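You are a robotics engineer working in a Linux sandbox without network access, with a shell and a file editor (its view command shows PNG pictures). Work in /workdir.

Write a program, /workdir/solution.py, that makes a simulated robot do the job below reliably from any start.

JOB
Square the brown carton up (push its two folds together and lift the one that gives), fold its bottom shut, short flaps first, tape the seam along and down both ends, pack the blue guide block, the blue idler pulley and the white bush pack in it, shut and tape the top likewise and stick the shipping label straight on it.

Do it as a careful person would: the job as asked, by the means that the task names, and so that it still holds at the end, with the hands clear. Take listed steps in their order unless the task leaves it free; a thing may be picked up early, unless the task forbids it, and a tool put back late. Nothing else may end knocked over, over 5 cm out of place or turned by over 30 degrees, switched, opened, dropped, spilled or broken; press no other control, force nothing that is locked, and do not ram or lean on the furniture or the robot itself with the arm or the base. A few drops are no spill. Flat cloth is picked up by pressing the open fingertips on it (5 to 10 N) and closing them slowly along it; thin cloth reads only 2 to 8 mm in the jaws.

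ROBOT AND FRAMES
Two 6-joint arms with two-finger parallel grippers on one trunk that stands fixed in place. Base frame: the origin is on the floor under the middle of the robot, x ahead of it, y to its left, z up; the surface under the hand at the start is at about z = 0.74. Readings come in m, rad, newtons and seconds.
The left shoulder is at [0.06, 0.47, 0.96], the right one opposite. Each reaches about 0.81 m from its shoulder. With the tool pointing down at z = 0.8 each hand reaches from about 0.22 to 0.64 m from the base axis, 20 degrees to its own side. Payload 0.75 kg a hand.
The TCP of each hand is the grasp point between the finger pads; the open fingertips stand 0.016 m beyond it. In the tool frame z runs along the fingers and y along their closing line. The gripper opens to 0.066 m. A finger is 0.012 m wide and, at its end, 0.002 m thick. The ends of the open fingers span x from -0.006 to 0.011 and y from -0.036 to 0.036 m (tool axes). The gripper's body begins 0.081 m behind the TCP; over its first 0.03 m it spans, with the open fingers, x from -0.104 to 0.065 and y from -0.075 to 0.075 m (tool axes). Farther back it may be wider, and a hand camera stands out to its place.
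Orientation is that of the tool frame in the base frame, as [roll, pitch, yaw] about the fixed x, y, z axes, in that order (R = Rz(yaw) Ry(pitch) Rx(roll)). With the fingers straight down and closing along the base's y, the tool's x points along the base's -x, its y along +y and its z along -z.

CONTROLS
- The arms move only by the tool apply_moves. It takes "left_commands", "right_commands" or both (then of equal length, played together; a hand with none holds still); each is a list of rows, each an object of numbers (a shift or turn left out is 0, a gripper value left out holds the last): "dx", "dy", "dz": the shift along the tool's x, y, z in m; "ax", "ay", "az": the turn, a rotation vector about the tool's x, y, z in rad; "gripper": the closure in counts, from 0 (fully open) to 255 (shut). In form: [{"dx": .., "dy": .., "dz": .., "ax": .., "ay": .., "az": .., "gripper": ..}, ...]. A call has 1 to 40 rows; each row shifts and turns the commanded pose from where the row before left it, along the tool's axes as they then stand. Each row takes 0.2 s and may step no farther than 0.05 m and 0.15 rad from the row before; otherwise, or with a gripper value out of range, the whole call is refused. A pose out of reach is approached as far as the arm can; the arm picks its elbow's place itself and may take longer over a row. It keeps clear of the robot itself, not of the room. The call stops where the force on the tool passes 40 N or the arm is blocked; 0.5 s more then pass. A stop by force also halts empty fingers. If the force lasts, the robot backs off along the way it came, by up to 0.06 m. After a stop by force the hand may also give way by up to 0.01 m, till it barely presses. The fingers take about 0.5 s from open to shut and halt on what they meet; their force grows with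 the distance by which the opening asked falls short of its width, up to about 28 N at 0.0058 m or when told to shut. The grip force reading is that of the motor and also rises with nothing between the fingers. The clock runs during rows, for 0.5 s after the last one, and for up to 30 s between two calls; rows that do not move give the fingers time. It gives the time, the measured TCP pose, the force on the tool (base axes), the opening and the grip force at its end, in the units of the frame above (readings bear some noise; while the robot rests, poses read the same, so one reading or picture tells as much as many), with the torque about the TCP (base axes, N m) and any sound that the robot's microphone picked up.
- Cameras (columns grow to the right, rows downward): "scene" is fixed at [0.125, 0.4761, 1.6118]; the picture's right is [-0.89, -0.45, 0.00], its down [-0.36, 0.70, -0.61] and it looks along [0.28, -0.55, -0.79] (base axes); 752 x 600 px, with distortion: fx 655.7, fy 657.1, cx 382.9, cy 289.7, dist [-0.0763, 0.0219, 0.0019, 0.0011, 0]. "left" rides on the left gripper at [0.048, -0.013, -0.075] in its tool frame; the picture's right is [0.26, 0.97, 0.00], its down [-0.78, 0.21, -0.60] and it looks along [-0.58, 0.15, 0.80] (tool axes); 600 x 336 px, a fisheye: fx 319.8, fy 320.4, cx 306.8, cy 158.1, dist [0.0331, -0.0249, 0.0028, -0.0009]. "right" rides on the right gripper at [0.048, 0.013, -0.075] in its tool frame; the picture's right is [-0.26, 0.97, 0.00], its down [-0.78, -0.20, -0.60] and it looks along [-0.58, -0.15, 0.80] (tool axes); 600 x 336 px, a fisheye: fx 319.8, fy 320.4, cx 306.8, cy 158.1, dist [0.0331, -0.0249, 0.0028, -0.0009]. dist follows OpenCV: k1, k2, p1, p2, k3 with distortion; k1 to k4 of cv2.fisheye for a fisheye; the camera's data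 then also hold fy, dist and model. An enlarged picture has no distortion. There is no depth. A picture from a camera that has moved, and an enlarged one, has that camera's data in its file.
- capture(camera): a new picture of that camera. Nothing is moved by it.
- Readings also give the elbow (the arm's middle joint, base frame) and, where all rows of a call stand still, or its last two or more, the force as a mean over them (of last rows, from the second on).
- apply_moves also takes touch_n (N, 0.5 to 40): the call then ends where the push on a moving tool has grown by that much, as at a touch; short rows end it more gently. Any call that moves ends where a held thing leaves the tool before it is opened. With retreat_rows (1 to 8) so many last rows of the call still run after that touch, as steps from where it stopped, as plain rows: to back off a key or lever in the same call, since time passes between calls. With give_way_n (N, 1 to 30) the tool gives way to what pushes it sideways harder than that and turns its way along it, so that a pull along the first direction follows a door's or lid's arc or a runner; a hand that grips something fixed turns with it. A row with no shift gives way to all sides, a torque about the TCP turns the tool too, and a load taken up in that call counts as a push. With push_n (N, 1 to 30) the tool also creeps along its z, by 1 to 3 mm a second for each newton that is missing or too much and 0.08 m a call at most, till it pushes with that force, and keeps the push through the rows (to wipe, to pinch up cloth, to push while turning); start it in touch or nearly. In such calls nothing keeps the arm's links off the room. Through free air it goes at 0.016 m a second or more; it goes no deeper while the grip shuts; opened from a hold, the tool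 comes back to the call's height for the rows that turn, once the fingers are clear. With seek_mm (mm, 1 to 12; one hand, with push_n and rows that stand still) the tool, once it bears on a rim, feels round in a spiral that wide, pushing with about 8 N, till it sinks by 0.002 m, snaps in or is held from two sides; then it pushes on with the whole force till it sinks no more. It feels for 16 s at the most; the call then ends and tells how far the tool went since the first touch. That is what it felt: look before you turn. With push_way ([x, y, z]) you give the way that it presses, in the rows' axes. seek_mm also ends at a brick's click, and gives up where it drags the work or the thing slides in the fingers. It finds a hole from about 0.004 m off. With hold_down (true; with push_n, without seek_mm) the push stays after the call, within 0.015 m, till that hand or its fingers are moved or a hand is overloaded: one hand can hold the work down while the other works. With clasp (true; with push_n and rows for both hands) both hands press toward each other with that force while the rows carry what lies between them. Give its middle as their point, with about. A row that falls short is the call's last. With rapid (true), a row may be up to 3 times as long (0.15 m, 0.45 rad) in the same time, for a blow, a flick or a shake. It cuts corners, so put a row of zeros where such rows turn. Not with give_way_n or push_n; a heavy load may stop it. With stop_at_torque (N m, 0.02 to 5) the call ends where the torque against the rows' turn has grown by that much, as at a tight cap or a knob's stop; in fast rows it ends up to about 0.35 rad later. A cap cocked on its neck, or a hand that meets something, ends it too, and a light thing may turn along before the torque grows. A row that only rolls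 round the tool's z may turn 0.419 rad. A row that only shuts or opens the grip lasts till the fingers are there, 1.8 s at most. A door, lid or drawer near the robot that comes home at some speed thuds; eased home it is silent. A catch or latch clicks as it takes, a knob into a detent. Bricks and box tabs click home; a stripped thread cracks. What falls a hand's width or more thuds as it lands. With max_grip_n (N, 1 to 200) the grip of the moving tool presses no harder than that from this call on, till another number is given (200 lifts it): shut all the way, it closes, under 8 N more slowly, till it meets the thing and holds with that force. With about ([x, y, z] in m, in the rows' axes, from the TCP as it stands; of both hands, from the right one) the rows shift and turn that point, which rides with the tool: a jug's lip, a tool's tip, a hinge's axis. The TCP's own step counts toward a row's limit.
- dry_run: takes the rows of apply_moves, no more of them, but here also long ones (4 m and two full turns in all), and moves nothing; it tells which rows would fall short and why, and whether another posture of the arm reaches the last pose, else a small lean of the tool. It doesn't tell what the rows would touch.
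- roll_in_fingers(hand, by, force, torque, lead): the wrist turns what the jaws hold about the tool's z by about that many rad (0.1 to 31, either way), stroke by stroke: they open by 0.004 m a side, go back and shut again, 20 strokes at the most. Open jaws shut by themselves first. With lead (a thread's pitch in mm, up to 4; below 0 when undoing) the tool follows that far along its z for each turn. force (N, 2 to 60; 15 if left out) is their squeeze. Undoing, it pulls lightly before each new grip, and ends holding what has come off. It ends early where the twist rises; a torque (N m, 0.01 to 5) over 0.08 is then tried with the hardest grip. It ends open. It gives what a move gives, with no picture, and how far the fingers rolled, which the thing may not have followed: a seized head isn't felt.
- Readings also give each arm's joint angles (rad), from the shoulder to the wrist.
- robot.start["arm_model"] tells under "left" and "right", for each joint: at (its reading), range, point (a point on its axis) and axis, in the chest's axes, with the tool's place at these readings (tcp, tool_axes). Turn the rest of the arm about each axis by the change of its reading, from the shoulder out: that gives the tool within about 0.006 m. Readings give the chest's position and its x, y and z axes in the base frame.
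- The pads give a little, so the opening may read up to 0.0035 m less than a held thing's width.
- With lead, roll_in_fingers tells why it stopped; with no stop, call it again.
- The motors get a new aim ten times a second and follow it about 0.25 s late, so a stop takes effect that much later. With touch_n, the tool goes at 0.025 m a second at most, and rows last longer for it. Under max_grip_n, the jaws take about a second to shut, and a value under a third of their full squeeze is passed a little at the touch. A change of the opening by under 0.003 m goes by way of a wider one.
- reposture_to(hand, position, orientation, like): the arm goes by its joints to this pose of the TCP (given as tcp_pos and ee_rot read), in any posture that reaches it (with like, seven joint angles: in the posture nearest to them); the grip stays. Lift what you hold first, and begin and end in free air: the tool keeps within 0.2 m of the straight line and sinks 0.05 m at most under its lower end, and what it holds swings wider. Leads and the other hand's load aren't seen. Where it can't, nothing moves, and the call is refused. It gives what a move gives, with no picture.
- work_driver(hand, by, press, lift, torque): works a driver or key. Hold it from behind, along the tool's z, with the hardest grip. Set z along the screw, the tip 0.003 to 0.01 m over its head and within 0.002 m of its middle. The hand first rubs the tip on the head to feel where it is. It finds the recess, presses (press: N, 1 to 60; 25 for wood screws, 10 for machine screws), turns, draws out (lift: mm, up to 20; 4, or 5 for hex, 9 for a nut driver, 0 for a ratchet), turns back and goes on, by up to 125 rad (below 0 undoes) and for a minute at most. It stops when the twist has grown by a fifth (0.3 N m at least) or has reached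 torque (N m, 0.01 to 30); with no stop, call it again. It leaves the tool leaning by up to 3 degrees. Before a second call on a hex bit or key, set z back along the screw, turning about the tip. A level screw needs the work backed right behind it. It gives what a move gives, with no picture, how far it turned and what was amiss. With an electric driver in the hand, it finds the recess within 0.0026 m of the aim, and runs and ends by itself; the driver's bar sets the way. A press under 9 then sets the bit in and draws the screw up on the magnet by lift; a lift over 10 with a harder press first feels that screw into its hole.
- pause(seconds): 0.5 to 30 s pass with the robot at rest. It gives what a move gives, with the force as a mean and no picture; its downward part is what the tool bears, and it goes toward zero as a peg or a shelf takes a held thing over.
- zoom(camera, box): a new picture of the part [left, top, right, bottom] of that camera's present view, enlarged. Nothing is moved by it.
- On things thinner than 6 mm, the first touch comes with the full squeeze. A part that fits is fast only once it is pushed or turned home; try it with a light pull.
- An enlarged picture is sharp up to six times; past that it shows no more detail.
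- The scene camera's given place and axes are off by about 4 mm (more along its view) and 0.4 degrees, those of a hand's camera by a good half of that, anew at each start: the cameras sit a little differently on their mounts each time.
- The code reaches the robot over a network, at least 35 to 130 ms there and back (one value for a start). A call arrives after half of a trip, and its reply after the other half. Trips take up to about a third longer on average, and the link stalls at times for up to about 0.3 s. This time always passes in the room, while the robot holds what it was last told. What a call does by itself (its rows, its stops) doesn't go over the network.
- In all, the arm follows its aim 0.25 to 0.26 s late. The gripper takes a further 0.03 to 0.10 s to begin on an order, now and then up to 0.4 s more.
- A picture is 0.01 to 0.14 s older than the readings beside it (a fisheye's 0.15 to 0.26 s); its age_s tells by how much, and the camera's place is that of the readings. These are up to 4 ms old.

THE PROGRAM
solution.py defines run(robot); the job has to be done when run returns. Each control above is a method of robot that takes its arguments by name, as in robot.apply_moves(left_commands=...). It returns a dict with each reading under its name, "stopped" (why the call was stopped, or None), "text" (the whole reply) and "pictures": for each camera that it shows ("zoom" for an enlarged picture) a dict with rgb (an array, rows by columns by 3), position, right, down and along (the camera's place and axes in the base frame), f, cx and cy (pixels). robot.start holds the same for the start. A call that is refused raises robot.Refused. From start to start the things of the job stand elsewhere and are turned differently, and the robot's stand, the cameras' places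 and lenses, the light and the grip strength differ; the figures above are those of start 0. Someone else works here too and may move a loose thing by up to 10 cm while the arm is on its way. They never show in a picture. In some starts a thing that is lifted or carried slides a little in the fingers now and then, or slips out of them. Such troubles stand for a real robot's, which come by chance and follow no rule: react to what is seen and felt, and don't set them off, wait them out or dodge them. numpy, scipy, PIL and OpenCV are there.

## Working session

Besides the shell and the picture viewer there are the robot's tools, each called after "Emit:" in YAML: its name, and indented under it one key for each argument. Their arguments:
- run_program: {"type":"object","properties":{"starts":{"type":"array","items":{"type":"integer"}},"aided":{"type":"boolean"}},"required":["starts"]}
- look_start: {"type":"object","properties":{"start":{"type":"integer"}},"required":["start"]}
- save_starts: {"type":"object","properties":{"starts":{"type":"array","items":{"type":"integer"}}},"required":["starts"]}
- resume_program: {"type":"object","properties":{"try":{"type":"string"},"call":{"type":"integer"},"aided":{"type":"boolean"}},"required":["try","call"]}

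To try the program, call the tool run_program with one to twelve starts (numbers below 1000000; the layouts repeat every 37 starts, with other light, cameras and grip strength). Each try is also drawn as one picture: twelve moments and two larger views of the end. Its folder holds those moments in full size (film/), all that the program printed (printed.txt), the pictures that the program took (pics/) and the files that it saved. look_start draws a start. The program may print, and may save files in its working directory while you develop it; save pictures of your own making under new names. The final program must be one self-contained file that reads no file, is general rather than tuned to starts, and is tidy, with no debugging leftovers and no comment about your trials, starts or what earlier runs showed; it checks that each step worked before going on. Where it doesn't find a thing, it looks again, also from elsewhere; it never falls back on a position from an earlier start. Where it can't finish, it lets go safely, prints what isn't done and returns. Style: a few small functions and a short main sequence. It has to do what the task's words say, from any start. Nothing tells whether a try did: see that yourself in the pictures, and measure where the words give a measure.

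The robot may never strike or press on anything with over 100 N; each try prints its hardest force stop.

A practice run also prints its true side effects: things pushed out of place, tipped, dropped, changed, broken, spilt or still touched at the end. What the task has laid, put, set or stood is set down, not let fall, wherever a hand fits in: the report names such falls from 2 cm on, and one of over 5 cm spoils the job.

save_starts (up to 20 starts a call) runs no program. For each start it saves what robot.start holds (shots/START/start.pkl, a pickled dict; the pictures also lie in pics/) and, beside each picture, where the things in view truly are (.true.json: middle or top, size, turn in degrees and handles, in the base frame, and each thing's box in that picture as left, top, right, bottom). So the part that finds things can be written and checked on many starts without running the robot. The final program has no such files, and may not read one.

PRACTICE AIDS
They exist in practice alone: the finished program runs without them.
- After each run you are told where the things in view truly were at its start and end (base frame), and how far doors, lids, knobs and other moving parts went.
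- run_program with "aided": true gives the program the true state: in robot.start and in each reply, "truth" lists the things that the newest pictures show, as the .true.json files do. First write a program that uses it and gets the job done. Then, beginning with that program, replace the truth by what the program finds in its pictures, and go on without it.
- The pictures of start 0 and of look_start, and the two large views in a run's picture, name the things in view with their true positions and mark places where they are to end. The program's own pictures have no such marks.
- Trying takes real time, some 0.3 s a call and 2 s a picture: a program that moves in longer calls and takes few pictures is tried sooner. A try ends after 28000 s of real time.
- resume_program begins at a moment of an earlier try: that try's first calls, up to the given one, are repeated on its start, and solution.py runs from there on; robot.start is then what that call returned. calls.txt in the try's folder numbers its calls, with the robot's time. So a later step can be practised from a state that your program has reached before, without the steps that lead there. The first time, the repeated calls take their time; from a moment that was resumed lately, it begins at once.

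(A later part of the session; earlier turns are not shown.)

```bash
cd /workdir && ls && wc -l src/*.py
```

```text
__pycache__
build.py
dev.py
extra.py
fake.py
hook.py
kin.py
lg.sh
mock.py
mont.py
offline.py
pics
q.py
runs
shots
sol.py
solution.py
src
start0
tl.sh
tmp
truth.py
v.sh
  447 src/a_core.py
  164 src/b_vision.py
  178 src/c_bench.py
  148 src/d_goods.py
   59 src/e_gun.py
  142 src/f_erect.py
   54 src/g_flaps.py
   92 src/h_tape.py
   57 src/i_pack.py
    5 src/z_main.py
 1346 total
```

```bash
cd /workdir && cat src/a_core.py
```

```text
"""Erect, tape, pack, close and label a carton with two soft arms.

Lengths are in metres, forces in newtons, joint angles in radians and all other
angles in degrees. The arms are springs, so a force is exerted by aiming beyond
the point of contact by as much as the joints give under that force.
"""
import itertools
import re
from typing import NamedTuple

import cv2
import numpy as np
from scipy.ndimage import map_coordinates
from scipy.optimize import least_squares
from scipy.spatial import ConvexHull
from scipy.spatial.transform import Rotation


class Failed(Exception):
    """A step cannot be finished."""


# ------------------------------------------------------------------ geometry

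X, Y, Z = np.eye(3)
ZERO = np.zeros(3)
TABLE = 0.74


def vec(*numbers):
    return np.array(numbers, float)


def norm(v):
    return np.linalg.norm(v, axis=-1)


def unit(v):
    return v / norm(v)[..., None]


def sin(angle):
    return np.sin(np.radians(angle))


def cos(angle):
    return np.cos(np.radians(angle))


def wrap(angle, period=360):
    return (angle + period / 2) % period - period / 2


def bearing(v):
    return np.degrees(np.arctan2(v[1], v[0]))


def rotation(vector):
    return cv2.Rodrigues(np.asarray(vector, float))[0]


def rotation_vector(matrix):
    return Rotation.from_matrix(matrix).as_rotvec()


def turn(axis, angle):
    return rotation(axis * np.radians(angle))


def pointing(heading, dip, roll=0):
    """Tool axes with the fingers dipped below a heading; at roll 0 the camera is underneath."""
    return turn(Z, heading) @ turn(Y, 90 + dip) @ turn(Z, roll)


def frame(z, towards_x):
    y = unit(np.cross(z, towards_x))
    return np.column_stack([np.cross(y, unit(z)), y, unit(z)])


def cuboid(xs, ys, zs):
    return np.array(list(itertools.product(xs, ys, zs)), float)


def cylinder(x, y, radius, zs):
    return np.array([(x + radius * cos(a), y + radius * sin(a), z) for a in range(0, 360, 18) for z in zs])


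def clearance(points, solids):
    """The least distance of the points from any of the convex solids."""
    return min(((points @ faces[:, :3].T + faces[:, 3]).max(axis=1).min()
                for faces in (ConvexHull(solid).equations for solid in solids)), default=1.0)


class Place(NamedTuple):
    """A frame that stands on the table."""
    x: float
    y: float
    yaw: float

    @property
    def axes(self):
        return turn(Z, self.yaw)

    def at(self, x=0.0, y=0.0, z=0.0):
        return self.to_world(vec(x, y, z))

    def shifted(self, x, y):
        return Place(*self.at(x, y)[:2], self.yaw)

    def to_world(self, points):
        return points @ self.axes.T + (self.x, self.y, TABLE)

    def to_local(self, points):
        return (points - (self.x, self.y, TABLE)) @ self.axes

    def towards(self, other, share):
        return Place(*(self + share * vec(other.x - self.x, other.y - self.y, wrap(other.yaw - self.yaw))))


# ------------------------------------------------------------------ the arms

UPPER_ARM, ELBOW_CRANK, FOREARM, HAND = np.hypot(0.3, 0.06), np.arctan2(0.06, 0.3), 0.3, 0.2158
TIP_BEYOND_TCP, STRAIGHT_WRIST = 0.016, 0.14
JOINT_LOW = vec(-3.054, -1.815, 0.46, -3.054, -1.832, -3.054)
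JOINT_HIGH = vec(3.054, 1.221, 3.106, 3.054, 2.199, 3.054)
STIFFNESS = vec(78, 265, 200, 100, 250, 10.4)
FRICTION = vec(0.002, 0.011, 0.007, 0.003, 0.003, 0.003)
SAG = vec(0, 0.007, 0.005, 0, 0, 0)
HAND_CORNERS = np.vstack([cuboid((-0.02, 0.02), (-0.075, 0.075), (-0.094, -0.119)),
                          cuboid([-0.104], (-0.022, 0.022), (-0.121, -0.156)), cuboid([0.065], (-0.03, 0.03), [-0.085])])
STAND_FRONT, STAND_TOP = 0.19, 0.86
OPEN, SHUT = 0.066, 0.0
FAST, SLOW, CREEP = 0.18, 0.07, 0.035
ROW_TIME, ROW_SHIFT, ROW_TURN, ROWS_PER_CALL = 0.2, 0.046, 0.14, 40


class Pose(NamedTuple):
    """A waypoint: fingertips, tool axes, jaw opening, the force and moment to exert, and the speed."""
    tip: np.ndarray
    axes: np.ndarray
    gap: float = None
    push: np.ndarray = ZERO
    twist: np.ndarray = ZERO
    speed: float = FAST

    def but(self, shift=ZERO, **changes):
        return self._replace(tip=self.tip + shift, **changes)

    def slack(self, shift=ZERO, **changes):
        return self.but(shift, push=ZERO, twist=ZERO, **changes)

    def backed(self, distance, **changes):
        return self.slack(-distance * self.axes[:, 2], **changes)

    def towards(self, goal, share):
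        swing = rotation(share * rotation_vector(self.axes.T @ goal.axes))
        return Pose(self.tip + share * (goal.tip - self.tip), self.axes @ swing,
                    self.gap if goal.gap is None else goal.gap,
                    self.push + share * (goal.push - self.push), self.twist + share * (goal.twist - self.twist))

    def to_world(self, points):
        return self.tip + points @ self.axes.T

    def meets_stand(self):
        return any(x < STAND_FRONT and z < STAND_TOP for x, _, z in self.to_world(HAND_CORNERS))

    def rows_to(self, goal):
        way = max(norm(goal.tip - self.tip), 0.25 * norm(rotation_vector(self.axes.T @ goal.axes)),
                  0.002 * norm(goal.push - self.push))
        return int(way / goal.speed / ROW_TIME) + (1 if goal.gap in (None, self.gap) else 2)


def joint_legs(start, goal):
    """Small steps between two postures: one leg, or the two before and after the wrist bends the other way."""
    legs = [(start, goal)]
    if start[4] * goal[4] < 0:
        before, after = (vec(*(start + goal)[:4] / 2, np.copysign(0.3, end[4]), (start + goal)[5] / 2) for end in (start, goal))
        legs = [(start, before), (after, goal)]
    return [np.linspace(a, b, int(norm(b - a) / 0.13) + 2) for a, b in legs]


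class Arm:
    """Kinematics of one arm, its latest readings and what it was last told."""

    def __init__(self, name, side, reply):
        self.name, self.side = name, side
        self.shoulder = vec(0.06, 0.47 * side, 0.96)
        self.joint_error = np.zeros(6)
        self.camera_error = ZERO
        self.sent_gap = OPEN
        self.read(reply)
        self.forget_aim()

    def read(self, reply):
        self.read_joints = self.mirror * np.delete(reply[self.name + "_joint angles"], 2)
        self.read_tcp = np.array(reply[self.name + "_tcp_pos"])
        self.read_axes = Rotation.from_euler("xyz", reply[self.name + "_ee_rot"]).as_matrix()
        self.gap = reply[self.name + "_opening"]
        self.force = np.array(reply[self.name + "_force"])

    @property
    def mirror(self):
        return vec(-self.side, 1, 1, -self.side, 1, -self.side)

    @property
    def joints(self):
        return self.read_joints + self.joint_error

    @property
    def pose(self):
        return self.forward(self.joints)

    def forget_sent(self):
        """After a stop or a change of posture the robot aims at where it stands."""
        self.sent_tcp, self.sent_axes, self.sent_joints = self.read_tcp, self.read_axes, self.read_joints

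    def forget_aim(self):
        self.forget_sent()
        self.drag = np.zeros(6)
        self.aim_here()

    def aim_here(self):
        self.aim, self.aim_joints, self.trim = self.pose.but(gap=self.sent_gap), self.joints, ZERO

    def skeleton(self, joints):
        """Shoulder, elbow, wrist and fingertips, and the tool axes."""
        upper = rotation(Z * joints[0]) @ rotation(Y * joints[1])
        fore = upper @ rotation(Y * joints[2])
        axes = fore @ rotation(Z * joints[3]) @ rotation(Y * joints[4]) @ rotation(Z * joints[5])
        links = [self.shoulder, upper @ (0.06, 0, 0.3), FOREARM * fore[:, 2], HAND * axes[:, 2]]
        return np.cumsum(links, axis=0), axes

    def forward(self, joints):
        points, axes = self.skeleton(joints)
        return Pose(points[3], axes)

    def postures(self, pose):
        """Joint angles for the pose with the wrist either way round; none where it is too far."""
        wrist = pose.tip - HAND * pose.axes[:, 2] - self.shoulder
        span = norm(wrist)
        if span > UPPER_ARM + FOREARM - 0.002:
            return []
        waist = np.arctan2(wrist[1], wrist[0])
        lean = (np.arctan2(norm(wrist[:2]), wrist[2]) - ELBOW_CRANK
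                - np.arccos((UPPER_ARM ** 2 + span ** 2 - FOREARM ** 2) / (2 * UPPER_ARM * span)))
        elbow = np.pi + ELBOW_CRANK - np.arccos((UPPER_ARM ** 2 + FOREARM ** 2 - span ** 2) / (2 * UPPER_ARM * FOREARM))
        rest = (rotation(Z * waist) @ rotation(Y * (lean + elbow))).T @ pose.axes
        twist, spin = np.arctan2(rest[1, 2], rest[0, 2]), np.arctan2(rest[2, 1], -rest[2, 0])
        bend = np.arccos(np.clip(rest[2, 2], -1, 1))
        return [vec(waist, lean, elbow, twist, bend, spin),
                vec(waist, lean, elbow, wrap(twist + np.pi, 2 * np.pi), -bend, wrap(spin + np.pi, 2 * np.pi))]

    def inverse(self, pose, near):
        options = [near + wrap(joints - near, 2 * np.pi) for joints in self.postures(pose)]
        return min(options, key=lambda joints: np.abs(joints - near).sum(), default=None)

    def margin(self, joints):
        """How far the joints are from their limits."""
        if joints is None:
            return -1.0
        return min((joints - self.joint_error - JOINT_LOW).min(), (JOINT_HIGH - joints + self.joint_error).min())

    def posture_for(self, poses, bent=STRAIGHT_WRIST):
        """The posture at the first pose from which all the others are reached best, or None."""
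        way = [a.towards(b, share) for a, b in zip(poses, poses[1:]) for share in (0.25, 0.5, 0.75, 1)]
        if any(pose.meets_stand() for pose in poses):
            return None
        best, best_score = None, -np.inf
        for first in self.postures(poses[0]):
            joints, margin = first, self.margin(first)
            for pose in way:
                if margin > 0:
                    joints = self.inverse(pose, joints)
                    margin = -1 if joints is None else min(margin, self.margin(joints), abs(joints[4]) - bent)
            score = min(margin, 0.3) - 0.01 * np.abs(first - self.aim_joints).sum()
            if margin > 0.03 and score > best_score:
                best, best_score = first, score
        return best

    def reaches(self, *poses):
        return self.posture_for(poses) is not None

    def radial(self, point, dip, swing=0, roll=0):
        """Tool axes that point away from the shoulder, the way in which the arm is stiffest."""
        return pointing(bearing(point - self.shoulder) + swing, dip, roll)

    def give(self, joints, pose):
        """How far the joints give when the tool exerts the pose's force and moment."""
        (shoulder, elbow, wrist, tip), axes = self.skeleton(joints)
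        hinge, fore = rotation(Z * joints[0]) @ Y, unit(wrist - elbow)
        spindles = np.array([Z, hinge, hinge, fore, rotation(fore * joints[3]) @ hinge, axes[:, 2]])
        levers = tip - np.array([shoulder, shoulder, elbow, wrist, wrist, wrist])
        return np.sum(spindles * (np.cross(levers, pose.push) + pose.twist), axis=1) / STIFFNESS

    def order(self, pose, joints=None):
        """Take the pose as the next aim; give the joint readings and the opening to ask for."""
        if joints is None:
            joints = self.inverse(pose.but(self.trim), self.aim_joints)
        if self.margin(joints) < -0.02:
            raise Failed(f"the {self.name} hand cannot reach {pose.tip.round(3)}")
        self.drag = np.clip(self.drag + (joints - self.aim_joints) / 0.004, -1, 1)
        self.aim, self.aim_joints = pose, joints
        asked = joints - self.joint_error - SAG + FRICTION * self.drag + self.give(joints, pose)
        return np.clip(asked, JOINT_LOW + 0.005, JOINT_HIGH - 0.005), pose.gap

    def tcp(self, joints):
        return self.forward(joints).backed(TIP_BEYOND_TCP)

    def rows_needed(self, start, goal):
        first, last = self.tcp(start), self.tcp(goal)
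        swing = norm(rotation_vector(first.axes.T @ last.axes))
        return int(max(norm(last.tip - first.tip) / ROW_SHIFT, swing / ROW_TURN, np.abs(goal - start).max() / 0.25)) + 1

    def row(self, joints, gap):
        """The row of apply_moves that takes the commanded pose on to these joint readings."""
        pose = self.tcp(joints)
        step = np.r_[self.sent_axes.T @ (pose.tip - self.sent_tcp), rotation_vector(self.sent_axes.T @ pose.axes)]
        row = dict(zip(("dx", "dy", "dz", "ax", "ay", "az"), step.round(7).tolist()))
        row["gripper"] = float(255 * (1 - gap / OPEN))
        self.sent_tcp, self.sent_axes, self.sent_joints, self.sent_gap = pose.tip, pose.axes, joints, gap
        return row

    def halt_at(self, joints, gap, fell_short):
        """A row out of reach ends a call; the robot goes on aiming at that row, as far as it can."""
        self.row(self.read_joints - SAG + self.give(self.joints, self.aim) if fell_short else joints, gap)
        self.aim, self.aim_joints = self.pose.but(gap=gap, push=self.aim.push, twist=self.aim.twist), self.joints

    def raised(self, joints, height):
        while self.forward(joints).tip[2] < height and joints[1] > -1.5:
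            joints = joints - vec(0, 0.01, 0, 0, 0, 0)
        return joints

    def legs_to(self, poses, over):
        """Swing joint by joint to the first pose, with the fingertips above a height on the way."""
        goal = self.posture_for(poses, STRAIGHT_WRIST * self.reaches(*poses))
        if goal is None:
            raise Failed(f"the {self.name} hand cannot work at {poses[-1].tip.round(3)}")
        legs = [[self.raised(joints, over) for joints in leg] for leg in joint_legs(self.aim_joints, goal)]
        legs[-1].append(goal)
        gap, self.trim = self.aim.gap if poses[0].gap is None else poses[0].gap, ZERO
        return [[self.order(self.forward(joints).but(gap=gap), joints) for joints in leg] for leg in legs]


class Rig:
    """Both arms, moved together. A plan maps each arm that moves to its waypoints."""

    def __init__(self, robot):
        self.robot = robot
        self.left, self.right = self.arms = Arm("left", 1, robot.start), Arm("right", -1, robot.start)
        self.heard = ""

    def call(self, control, **arguments):
        reply = getattr(self.robot, control)(**arguments)
        if "left_tcp_pos" in reply:
            for arm in self.arms:
                arm.read(reply)
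        self.heard += str(reply.get("heard", ""))
        return reply

    def ran_on(self, reply, moved):
        """Whether a move ran without a stop. A stop slackens both arms, so a resting one presses anew."""
        if reply["stopped"]:
            pressing = {arm: [arm.aim] for arm in self.arms if arm not in moved and arm.aim.push.any()}
            for arm in self.arms:
                arm.forget_aim()
            if pressing:
                self.move(pressing)
        return not reply["stopped"]

    def send(self, steps):
        """One call of apply_moves; say whether it ran to its end."""
        reply = self.call("apply_moves", **{arm.name + "_commands": [arm.row(*step) for step in own]
                                            for arm, own in steps.items()})
        short = {key.split()[0]: int(re.search(r"\d+", text)[0]) for key, text in reply.items() if "out of reach" in key}
        if short:
            for arm, own in steps.items():
                arm.halt_at(*own[min(short.values()) - 1], arm.name in short)
        return self.ran_on(reply, steps) and not short

    def play(self, orders):
        """Cut the arms' orders into rows and send them; say whether they ran to the end."""
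        steps = {arm: [(arm.sent_joints, arm.sent_gap)] for arm in orders}
        for index in range(max(map(len, orders.values()))):
            now = {arm: (steps[arm][-1][0], *own[min(index, len(own) - 1)]) for arm, own in orders.items()}
            count = max(arm.rows_needed(start, joints) for arm, (start, joints, _) in now.items())
            for arm, (start, joints, gap) in now.items():
                steps[arm] += [(between, gap) for between in np.linspace(start, joints, count + 1)[1:]]
        for first in range(1, max(map(len, steps.values())), ROWS_PER_CALL):
            if not self.send({arm: own[first:first + ROWS_PER_CALL] for arm, own in steps.items()}):
                return False
        for arm in orders:
            arm.aim_joints = arm.inverse(arm.forward(arm.aim_joints), arm.joints)
        return True

    def move(self, plan):
        """Go in straight lines through the waypoints, the arms in step with each other."""
        orders = {arm: [] for arm in plan}
        for index in range(max(map(len, plan.values()))):
            legs = {arm: (arm.aim, poses[min(index, len(poses) - 1)]) for arm, poses in plan.items()}
            count = max(start.rows_to(goal) for start, goal in legs.values())
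            for arm, (start, goal) in legs.items():
                orders[arm] += [arm.order(start.towards(goal, (row + 1) / count)) for row in range(count)]
        return self.play(orders)

    def reposture(self, arm, joints, gap):
        """Go by the joints to these readings; rows cannot take the wrist through straight."""
        pose = arm.tcp(joints)
        try:
            reply = self.call("reposture_to", hand=arm.name, position=pose.tip.tolist(),
                              orientation=Rotation.from_matrix(pose.axes).as_euler("xyz").tolist(),
                              like=np.insert(arm.mirror * joints, 2, 0).tolist())
        except self.robot.Refused:
            return self.play({arm: [(joints, gap)]})
        arm.forget_sent()
        return self.ran_on(reply, [arm])

    def travel(self, plan, over):
        """Go through the air to the first waypoints, in postures that suit the following ones."""
        for _ in range(3):
            legs = {arm: arm.legs_to(poses, over) for arm, poses in plan.items()}
            later = {arm: own[1] for arm, own in legs.items() if own[1:]}
            if self.play({arm: own[0] for arm, own in legs.items()}) and (
                    not later or all(self.reposture(arm, *leg[0]) for arm, leg in later.items()) and self.play(later)):
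                return
            over += 0.03
        raise Failed("an arm was stopped on its way")

    def perform(self, plan, over):
        self.travel(plan, over)
        return self.move({arm: poses[1:] for arm, poses in plan.items()})

    def settle(self, arm, tolerance=0.0015):
        """Trim away what the joints' friction leaves between the free tool and its aim."""
        for _ in range(3):
            miss = arm.aim.tip - arm.pose.tip
            if norm(miss) < tolerance:
                break
            arm.trim = arm.trim + 0.8 * np.clip(miss, -0.015, 0.015)
            self.move({arm: [arm.aim]})

    def bear(self, arm, way):
        """Trim the aim along a push to where the tool meets something, so that the force is as meant."""
        arm.trim = np.clip((arm.pose.tip - arm.aim.tip) @ way, -0.014, 0.014) * way
        self.move({arm: [arm.aim]})

    def wait(self, seconds):
        self.call("pause", seconds=seconds)
```

```bash
cd /workdir && cat src/b_vision.py src/c_bench.py
```

```text
# ------------------------------------------------------------------ the things

HALF_LENGTH, HALF_WIDTH, WALL, FLAP, CARD = 0.12, 0.085, 0.101, 0.085, 0.0035
FOLD, FLAT_SIDE, SLOT = HALF_LENGTH + HALF_WIDTH, WALL / 2 + FLAP, HALF_LENGTH - HALF_WIDTH
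LABEL_HEIGHT = 0.075
ROLLER = vec(0.11, -0.061, 0.029)


class Thing(NamedTuple):
    """Something to look for: its colour, its convex parts in its own frame, and the merit that proves it."""
    name: str
    colour: str
    solids: list
    proof: float = 0.55

    @property
    def corners(self):
        return np.vstack(self.solids)


BLOCK = Thing("guide block", "blue", [cuboid((-0.052, 0.052), (-0.026, 0.026), (0, 0.028))])
PULLEY = Thing("idler pulley", "blue", [cylinder(0, 0, 0.027, (0, 0.026))])
PACK = Thing("bush pack", "pale", [cuboid((-0.035, 0.035), (-0.0225, 0.0225), (0, 0.03))])
GOODS = BLOCK, PULLEY, PACK
LABEL = Thing("label", "white", [cuboid((-0.057, 0.057), (-0.038, 0.038), [LABEL_HEIGHT])])
FLAT = Thing("carton", "card", [cuboid((-FLAT_SIDE, FLAT_SIDE), (-0.203, 0.203), (0.002, 0.011))], 0.4)
GUN = Thing("tape gun", "gun", [cylinder(0, 0, 0.054, (0.005, 0.053)),
                                cuboid((-0.188, -0.06), (-0.038, -0.016), (0.014, 0.044))], 0.45)


def lying_tube(angle):
    """The carton opened by an angle, in the frame in which it lay flat."""
    lower = cuboid((-FLAT_SIDE, FLAT_SIDE), (-SLOT, FOLD), [0.002])
    return Thing("carton", "card", [np.vstack([lower, lower + 2 * HALF_WIDTH * vec(0, -cos(angle), sin(angle))])], 0.4)


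def standing_box(height, ridge=0):
    body = cuboid((-HALF_WIDTH, HALF_WIDTH), (-HALF_LENGTH, HALF_LENGTH), (0, height))
    return Thing("carton", "card", [np.vstack([body, cuboid((-0.02, 0.02), (-HALF_LENGTH, HALF_LENGTH), [height + ridge])])], 0.4)


# ------------------------------------------------------------------ vision

def tones(picture):
    """Brightness, warmth and yellowness; shade changes only the first."""
    red, green, blue = np.log(cv2.GaussianBlur(picture["rgb"].astype(np.float32), (0, 0), 1) + 4).transpose(2, 0, 1)
    return green, red - blue, 2 * green - red - blue


def table_tint(picture):
    """Warmth and yellowness of the table top as this camera renders them."""
    light, warm, yellow = tones(picture)
    plain = (np.abs(yellow - np.median(yellow)) < 0.15) & (light > 3.3)
    brown = plain & (warm > np.percentile(warm[plain], 93) - 0.2)
    return np.median(warm[brown]), np.percentile(yellow[brown], 33)


def colour_maps(picture, tint):
    """For each colour 1 where it shows, -1 where it does not and 0 where the grey robot may hide it."""
    light, warm, yellow = tones(picture)
    warm, yellow = warm - tint[0], yellow - tint[1]
    brown = np.abs(warm) < 0.22
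    light = light - np.median(light[brown & (np.abs(yellow) < 0.04)])
    grey = (np.abs(warm + 0.62) < 0.36) & (np.abs(yellow) < 0.25)
    hidden = cv2.morphologyEx(grey.astype(np.uint8), cv2.MORPH_OPEN, np.ones((7, 7))) > 0
    green = (yellow > 0.35) & (np.abs(warm + 0.8) < 0.4)
    tape, red = (yellow > 0.2) & (warm > 0.25), (yellow < -0.4) & (warm > 0.1)
    white = cv2.morphologyEx((grey & (light > 0.6)).astype(np.uint8), cv2.MORPH_CLOSE, np.ones((5, 5))) > 0
    elsewhere = np.where(hidden, 0.0, -1.0)
    return {"light": light,
            "shown": 1.0 - hidden,
            "table": 1.0 * (brown & (np.abs(yellow) < 0.06) & (light < 0.35)),
            "card": np.where(warm > -0.22, np.clip(yellow / 0.045 - 1, -1, 1), elsewhere),
            "blue": np.where(warm < -1.2, 1, elsewhere),
            "pale": np.where(green, 3, np.where(grey & (light > -0.3), 1, elsewhere)),
            "white": np.where(white, 1.0, -1.0),
            "tape": 1.0 * tape,
            "gun": np.where(red, 2, np.where(tape, 1, elsewhere))}


class View:
    """A picture, and where its camera truly was."""

    def __init__(self, picture, tint, arm=None):
        self.picture, self.arm, self.maps = picture, arm, colour_maps(picture, tint)
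        self.mount = np.array(picture["position"]), np.column_stack([picture[k] for k in ("right", "down", "along")])
        if arm:
            self.read_joints = arm.read_joints
            self.mount = (arm.read_axes.T @ (self.mount[0] - arm.read_tcp) - TIP_BEYOND_TCP * Z,
                          arm.read_axes.T @ self.mount[1])

    def correct(self, scene_error):
        position, axes = self.mount
        if self.arm:
            tool = self.arm.forward(self.read_joints + self.arm.joint_error)
            self.position, self.axes = tool.tip + tool.axes @ (position + self.arm.camera_error), tool.axes @ axes
        else:
            self.position, self.axes = position + axes @ scene_error[:3], axes @ rotation(scene_error[3:])
        return self

    def project(self, points):
        lens, k = self.picture, self.picture["dist"]
        x, y, z = np.moveaxis((points - self.position) @ self.axes, -1, 0)
        if lens.get("model") == "fisheye":
            off = np.hypot(x, y) + 1e-9
            angle = np.arctan2(off, z)
            gain = angle * np.polyval([*k[::-1], 1], np.minimum(angle, 1.4) ** 2) / off
            u, v = x * gain, y * gain
        else:
            x, y = x / z, y / z
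            square = x * x + y * y
            gain = 1 + k[0] * square + k[1] * square ** 2 + 2 * (k[2] * y + k[3] * x)
            u, v = x * gain + k[3] * square, y * gain + k[2] * square
        return np.array([v * lens["fy"] + lens["cy"], u * lens["f"] + lens["cx"]])

    def sample(self, colour, points):
        return map_coordinates(self.maps[colour], self.project(points), order=1, output=np.float32)

    def along_rays(self, points, height):
        """Where the lines of sight through the points are at this height."""
        rays = points - self.position
        return self.position + rays * ((height - self.position[2]) / rays[..., 2])[..., None]


def level_grid(centre, half, cell):
    steps = np.arange(-half, half + 1) * cell
    return centre + np.stack([*np.meshgrid(steps, steps), np.zeros((steps.size, steps.size))], axis=-1)


def silhouette(view, thing, place, centre, half, cell):
    """The cells of a level grid that the thing covers in the view, and a rim around them."""
    inside = np.zeros((2 * half + 1, 2 * half + 1), np.float32)
    for solid in thing.solids:
        cells = (view.along_rays(place.to_world(solid), centre[2]) - centre)[:, :2] / cell + half
        cv2.fillConvexPoly(inside, cv2.convexHull(np.round(cells * 16).astype(np.int32)), 1, shift=4)
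    width = half // 10 * 2 + 1
    return inside, cv2.dilate(inside, cv2.getStructuringElement(cv2.MORPH_ELLIPSE, (width, width))) - inside


def match(view, thing, place, reach, yaws, half):
    """Slide and turn the thing's silhouette over the view; give the best place, its merit and the cell size."""
    centre = place.at(z=thing.corners[:, 2].mean())
    turned = np.vstack([place._replace(yaw=yaw).to_world(thing.corners) for yaw in yaws])
    cell = 1.15 * np.abs(view.along_rays(turned, centre[2]) - centre).max() / half
    slack = int(reach / cell) + 1
    patch = view.sample(thing.colour, level_grid(centre, half + slack, cell))
    results, rim_weight = [], 3 if reach > 0.1 else 1
    for yaw in yaws:
        inside, rim = silhouette(view, thing, place._replace(yaw=yaw), centre, half, cell)
        _, score, _, (column, row) = cv2.minMaxLoc(cv2.matchTemplate(patch, inside - rim_weight * rim, cv2.TM_CCORR))
        window = np.minimum(patch[row:row + len(inside), column:column + len(inside)], 1)
        merit = np.average(window, weights=inside) - np.average(window > 0, weights=rim)
        results.append((score, merit, Place(place.x + (column - slack) * cell, place.y + (row - slack) * cell, yaw)))
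    _, merit, place = max(results)
    return place, merit, cell


def locate(view, thing, place, reach, swing):
    """Find the thing within a reach and a swing of a place. Merit 1 is a whole, clean outline."""
    for half, step, next_swing in (20, 10, swing), (30, 6, 8), (60, 2, 2.5), (120, 0.5, 0):
        yaws = place.yaw + step * np.arange(-(swing // step), swing // step + 1)
        place, merit, cell = match(view, thing, place, reach, yaws, half)
        reach, swing = 4 * cell, min(swing, next_swing)
    return place._replace(yaw=wrap(place.yaw)), merit
# ------------------------------------------------------------------ the bench

HIGH = 1.0
MIDDLE = Place(0.45, -0.15, 0)
WHOLE_TABLE = cuboid((0.32, 0.6), (-0.55, -0.3, 0, 0.3), [TABLE])


def sight_clearance(arm, joints, eye, points):
    """How far the arm stays from the lines of sight to the points."""
    bones = arm.skeleton(joints)[0]
    body = np.linspace(bones[:-1], bones[1:], 6).reshape(-1, 1, 3)
    return norm(body - np.linspace(eye, points, 30).reshape(-1, 3)).min()


def eye_pose(arm, eye, target, roll):
    """The pose in which the hand's camera is at the eye and sees the target between the open fingers."""
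    sight = unit(target - eye)
    axes = turn(sight, roll) @ frame(sight, target - arm.shoulder + Z) @ frame(vec(-0.72, 0.19 * arm.side, 0.66), -X).T
    return Pose(eye - axes @ (0.048, -0.013 * arm.side, -0.091), axes, OPEN)


class Bench(Rig):
    """The robot with its cameras, and where things were last seen."""

    def __init__(self, robot):
        super().__init__(robot)
        pictures = robot.start["pictures"]
        self.tints = {name: table_tint(picture) for name, picture in pictures.items()}
        self.scene_eye, self.scene_error = np.array(pictures["scene"]["position"]), np.zeros(6)
        self.places = {}

    def look(self, arm=None):
        """A view from the arm's camera, or else from the scene camera."""
        name = arm.name if arm else "scene"
        self.wait(0.6)
        picture = self.call("capture", camera=name)["pictures"][name]
        return View(picture, self.tints[name], arm).correct(self.scene_error)

    def stand_clear(self, arms, points):
        """Fold the arms up where they hide none of the points from the scene camera."""
        def merit(arm, waist):
            joints = arm.posture_for([folded(arm, waist)])
            room = sight_clearance(arm, joints, self.scene_eye, points)
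            return min(room, 0.09) - 0.003 * abs(joints[0] - arm.joints[0])

        def folded(arm, waist):
            return Pose(arm.shoulder + turn(Z, waist) @ (0.27, 0, 0.09), pointing(waist, 90), OPEN)

        waists = {arm: max(arm.side * vec(-105, -20, 10, 40), key=lambda waist: merit(arm, waist)) for arm in arms}
        self.travel({arm: [folded(arm, waist)] for arm, waist in waists.items()}, HIGH + 0.05)

    def look_closely(self, arm, target, height, rolls=(0, 40, -40, 90, -90), aside=0, back=0.05):
        """A view of the target from the arm's camera, or None where the arm cannot bring it there."""
        towards_shoulder = turn(Z, bearing(arm.shoulder - target) + aside) @ X
        for distance, roll in itertools.product(np.arange(back, 0.5, 0.04), rolls):
            pose = eye_pose(arm, target + distance * towards_shoulder + height * Z, target, roll)
            joints = arm.posture_for([pose])
            if joints is not None and 0.25 < abs(joints[4]) < 1.9 and pose.tip[0] < 0.58 and pose.tip[1] > -0.62:
                self.travel({arm: [pose]}, HIGH)
                return self.look(arm)
        return None

    def views_of(self, points, arm, idle):
        """Ever more thorough views: the scene as it is, with the idle arms out of it, and from an arm's camera."""
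        yield self.look()
        if idle:
            self.stand_clear(idle, points)
            yield self.look()
        if arm in idle:
            for shift in ZERO, 0.15 * X, -0.15 * Y, 0.15 * Y:
                yield self.look_closely(arm, points.mean(axis=0) + shift, 0.36)

    def find(self, thing, arm, idle, reach=0.25, swing=180):
        """Where the thing is now, sought around where it was."""
        place = self.places[thing.name]
        for view in filter(None, self.views_of(place.to_world(thing.corners), arm, idle)):
            seen, merit = locate(view, thing, place, reach, swing)
            if merit > thing.proof:
                self.places[thing.name] = seen
                return seen
        raise Failed(f"the {thing.name} is not to be seen")


# ------------------------------------------------------------------ calibration

def flat_outline():
    """Points on the edges of the flat carton's upper layer, and the outward normals there."""
    short, long, crease = FLAT_SIDE - CARD, FLAT_SIDE, WALL / 2
    end, near, far = FOLD - CARD, SLOT + 0.0045, SLOT - 0.0045
    edges = [((0, FOLD), (crease, FOLD), Y), ((crease, end), (short, end), Y), ((short, end), (short, near), X),
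             ((short, near), (crease, near), -Y), ((crease, far), (long, far), Y), ((long, far), (long, -end), X),
             ((long, -end), (crease, -end), -Y), ((crease, -FOLD), (0, -FOLD), -Y)]
    half = np.array([((x, y, np.interp(y, (SLOT, FOLD), (0.013, 0.0075))) + 0.0012 * normal, normal)
                     for a, b, normal in edges for x, y in np.linspace(a, b, int(norm(vec(*a) - b) / 0.008))[1:-1]])
    return np.concatenate([half, half * (-1, 1, 1)]).swapaxes(0, 1)


OUTLINE, OUTWARD = flat_outline()
VIEWPOINTS = [(0.34, -130, 0, 0), (0.29, -75, -40, 0.2), (0.4, -25, 40, 0),
              (0.29, 25, 0, 0.3), (0.38, 75, 40, 0.2), (0.31, 130, -20, 0)]
ERROR_SPREAD = np.r_[np.tile([0.02, 0.017, 0.016, 0.055, 0.017, 0.03, 0.0025, 0.0025, 0.0025], 2),
                     0.004, 0.004, 0.008, 0.007, 0.007, 0.007, 0.1, 0.1, 20]


def edge_rays(view, place, reach):
    """Which outline points show as edges near where the place puts them, and the camera's rays to them."""
    points, normals = place.to_world(OUTLINE), OUTWARD @ place.axes.T
    probes = points + np.linspace(-reach, reach, 60)[:, None, None] * normals

    def beyond(colour, distance):
        return view.sample(colour, probes + distance * normals)

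    if reach > 0.015:
        drop = sum(beyond("card", -distance) - beyond("card", distance) for distance in (0.002, 0.005, 0.008)) - 4
    else:
        drop = np.exp(beyond("light", -0.002)) - np.exp(beyond("light", 0.002)) - 0.15
        drop *= (beyond("card", -0.005) > -0.3) & (np.sum(unit(view.position - points) * normals, axis=1) < 0.35)
    edges = probes[drop.argmax(axis=0), np.arange(len(points))]
    good = (drop.max(axis=0) > 0) & (view.sample("shown", edges + 0.006 * normals) > 0.9)
    return good, (edges[good] - view.position) @ view.axes


def fit_errors(bench, views, place):
    """Find the joint and camera errors that make all views agree on the flat carton; give the misfit left."""
    def adopt(scaled):
        errors = scaled * ERROR_SPREAD
        for arm, own in zip(bench.arms, errors[:18].reshape(2, 9)):
            arm.joint_error, arm.camera_error = own[:6], own[6:]
        bench.scene_error = errors[18:24]
        for view in views:
            view.correct(bench.scene_error)
        return Place(*(errors[24:] + place))

    def misses(scaled):
        now, lengths = adopt(scaled), []
        for view, (good, rays) in zip(views, sightings):
            hits = now.to_local(view.along_rays(view.position + rays @ view.axes.T, TABLE + OUTLINE[good, 2]))
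            lengths.append(np.sum((hits - OUTLINE[good]) * OUTWARD[good], axis=1))
        return np.concatenate(lengths)

    def cost(scaled):
        miss = misses(scaled)
        return np.r_[miss / np.sqrt(1 + np.abs(miss) / (0.2 * reach)) / 0.002, scaled]

    scaled = np.zeros(len(ERROR_SPREAD))
    for reach in 0.07, 0.03, 0.01, 0.005:
        seen = adopt(scaled)
        sightings = [edge_rays(view, seen, reach) for view in views]
        scaled = least_squares(cost, scaled, ftol=1e-4).x
    bench.places[FLAT.name] = adopt(scaled)
    return np.percentile(np.abs(misses(scaled)), 75)


def find_flat(bench, reach):
    """The flat carton, with its y towards the fold that is nearer to the slots in its upper side."""
    place, view = bench.find(FLAT, bench.right, bench.arms, reach, 90), bench.look()
    slots = vec(*(cuboid((-0.12, -0.1, -0.08, 0.08, 0.1, 0.12), [y], [0.012]) for y in np.arange(0.02, 0.05, 0.001)))
    bench.places[FLAT.name] = min(place, place._replace(yaw=wrap(place.yaw + 180)),
                                  key=lambda turned: view.sample("light", turned.to_world(slots)).mean(axis=1).min())
    return bench.places[FLAT.name]


def calibrate(bench):
    """Learn where the hands and cameras truly are by looking at the flat carton from many sides."""
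    bench.places[FLAT.name] = MIDDLE
    bench.stand_clear(bench.arms, WHOLE_TABLE)
    for _ in range(3):
        place, views = find_flat(bench, 0.4), []
        for arm in bench.arms:
            for height, roll, aside, back in VIEWPOINTS:
                views.append(bench.look_closely(arm, place.at(), height, (roll, roll + 20, roll - 20), aside, back))
            bench.stand_clear([arm], WHOLE_TABLE)
        misfit = fit_errors(bench, [bench.look(), *filter(None, views)], place)
        for arm in bench.arms:
            arm.aim_here()
        if misfit < 0.0016 and norm(find_flat(bench, 0.2).at() - place.at()) < 0.03:
            return
    raise Failed("the cameras do not agree on the flat carton")
```

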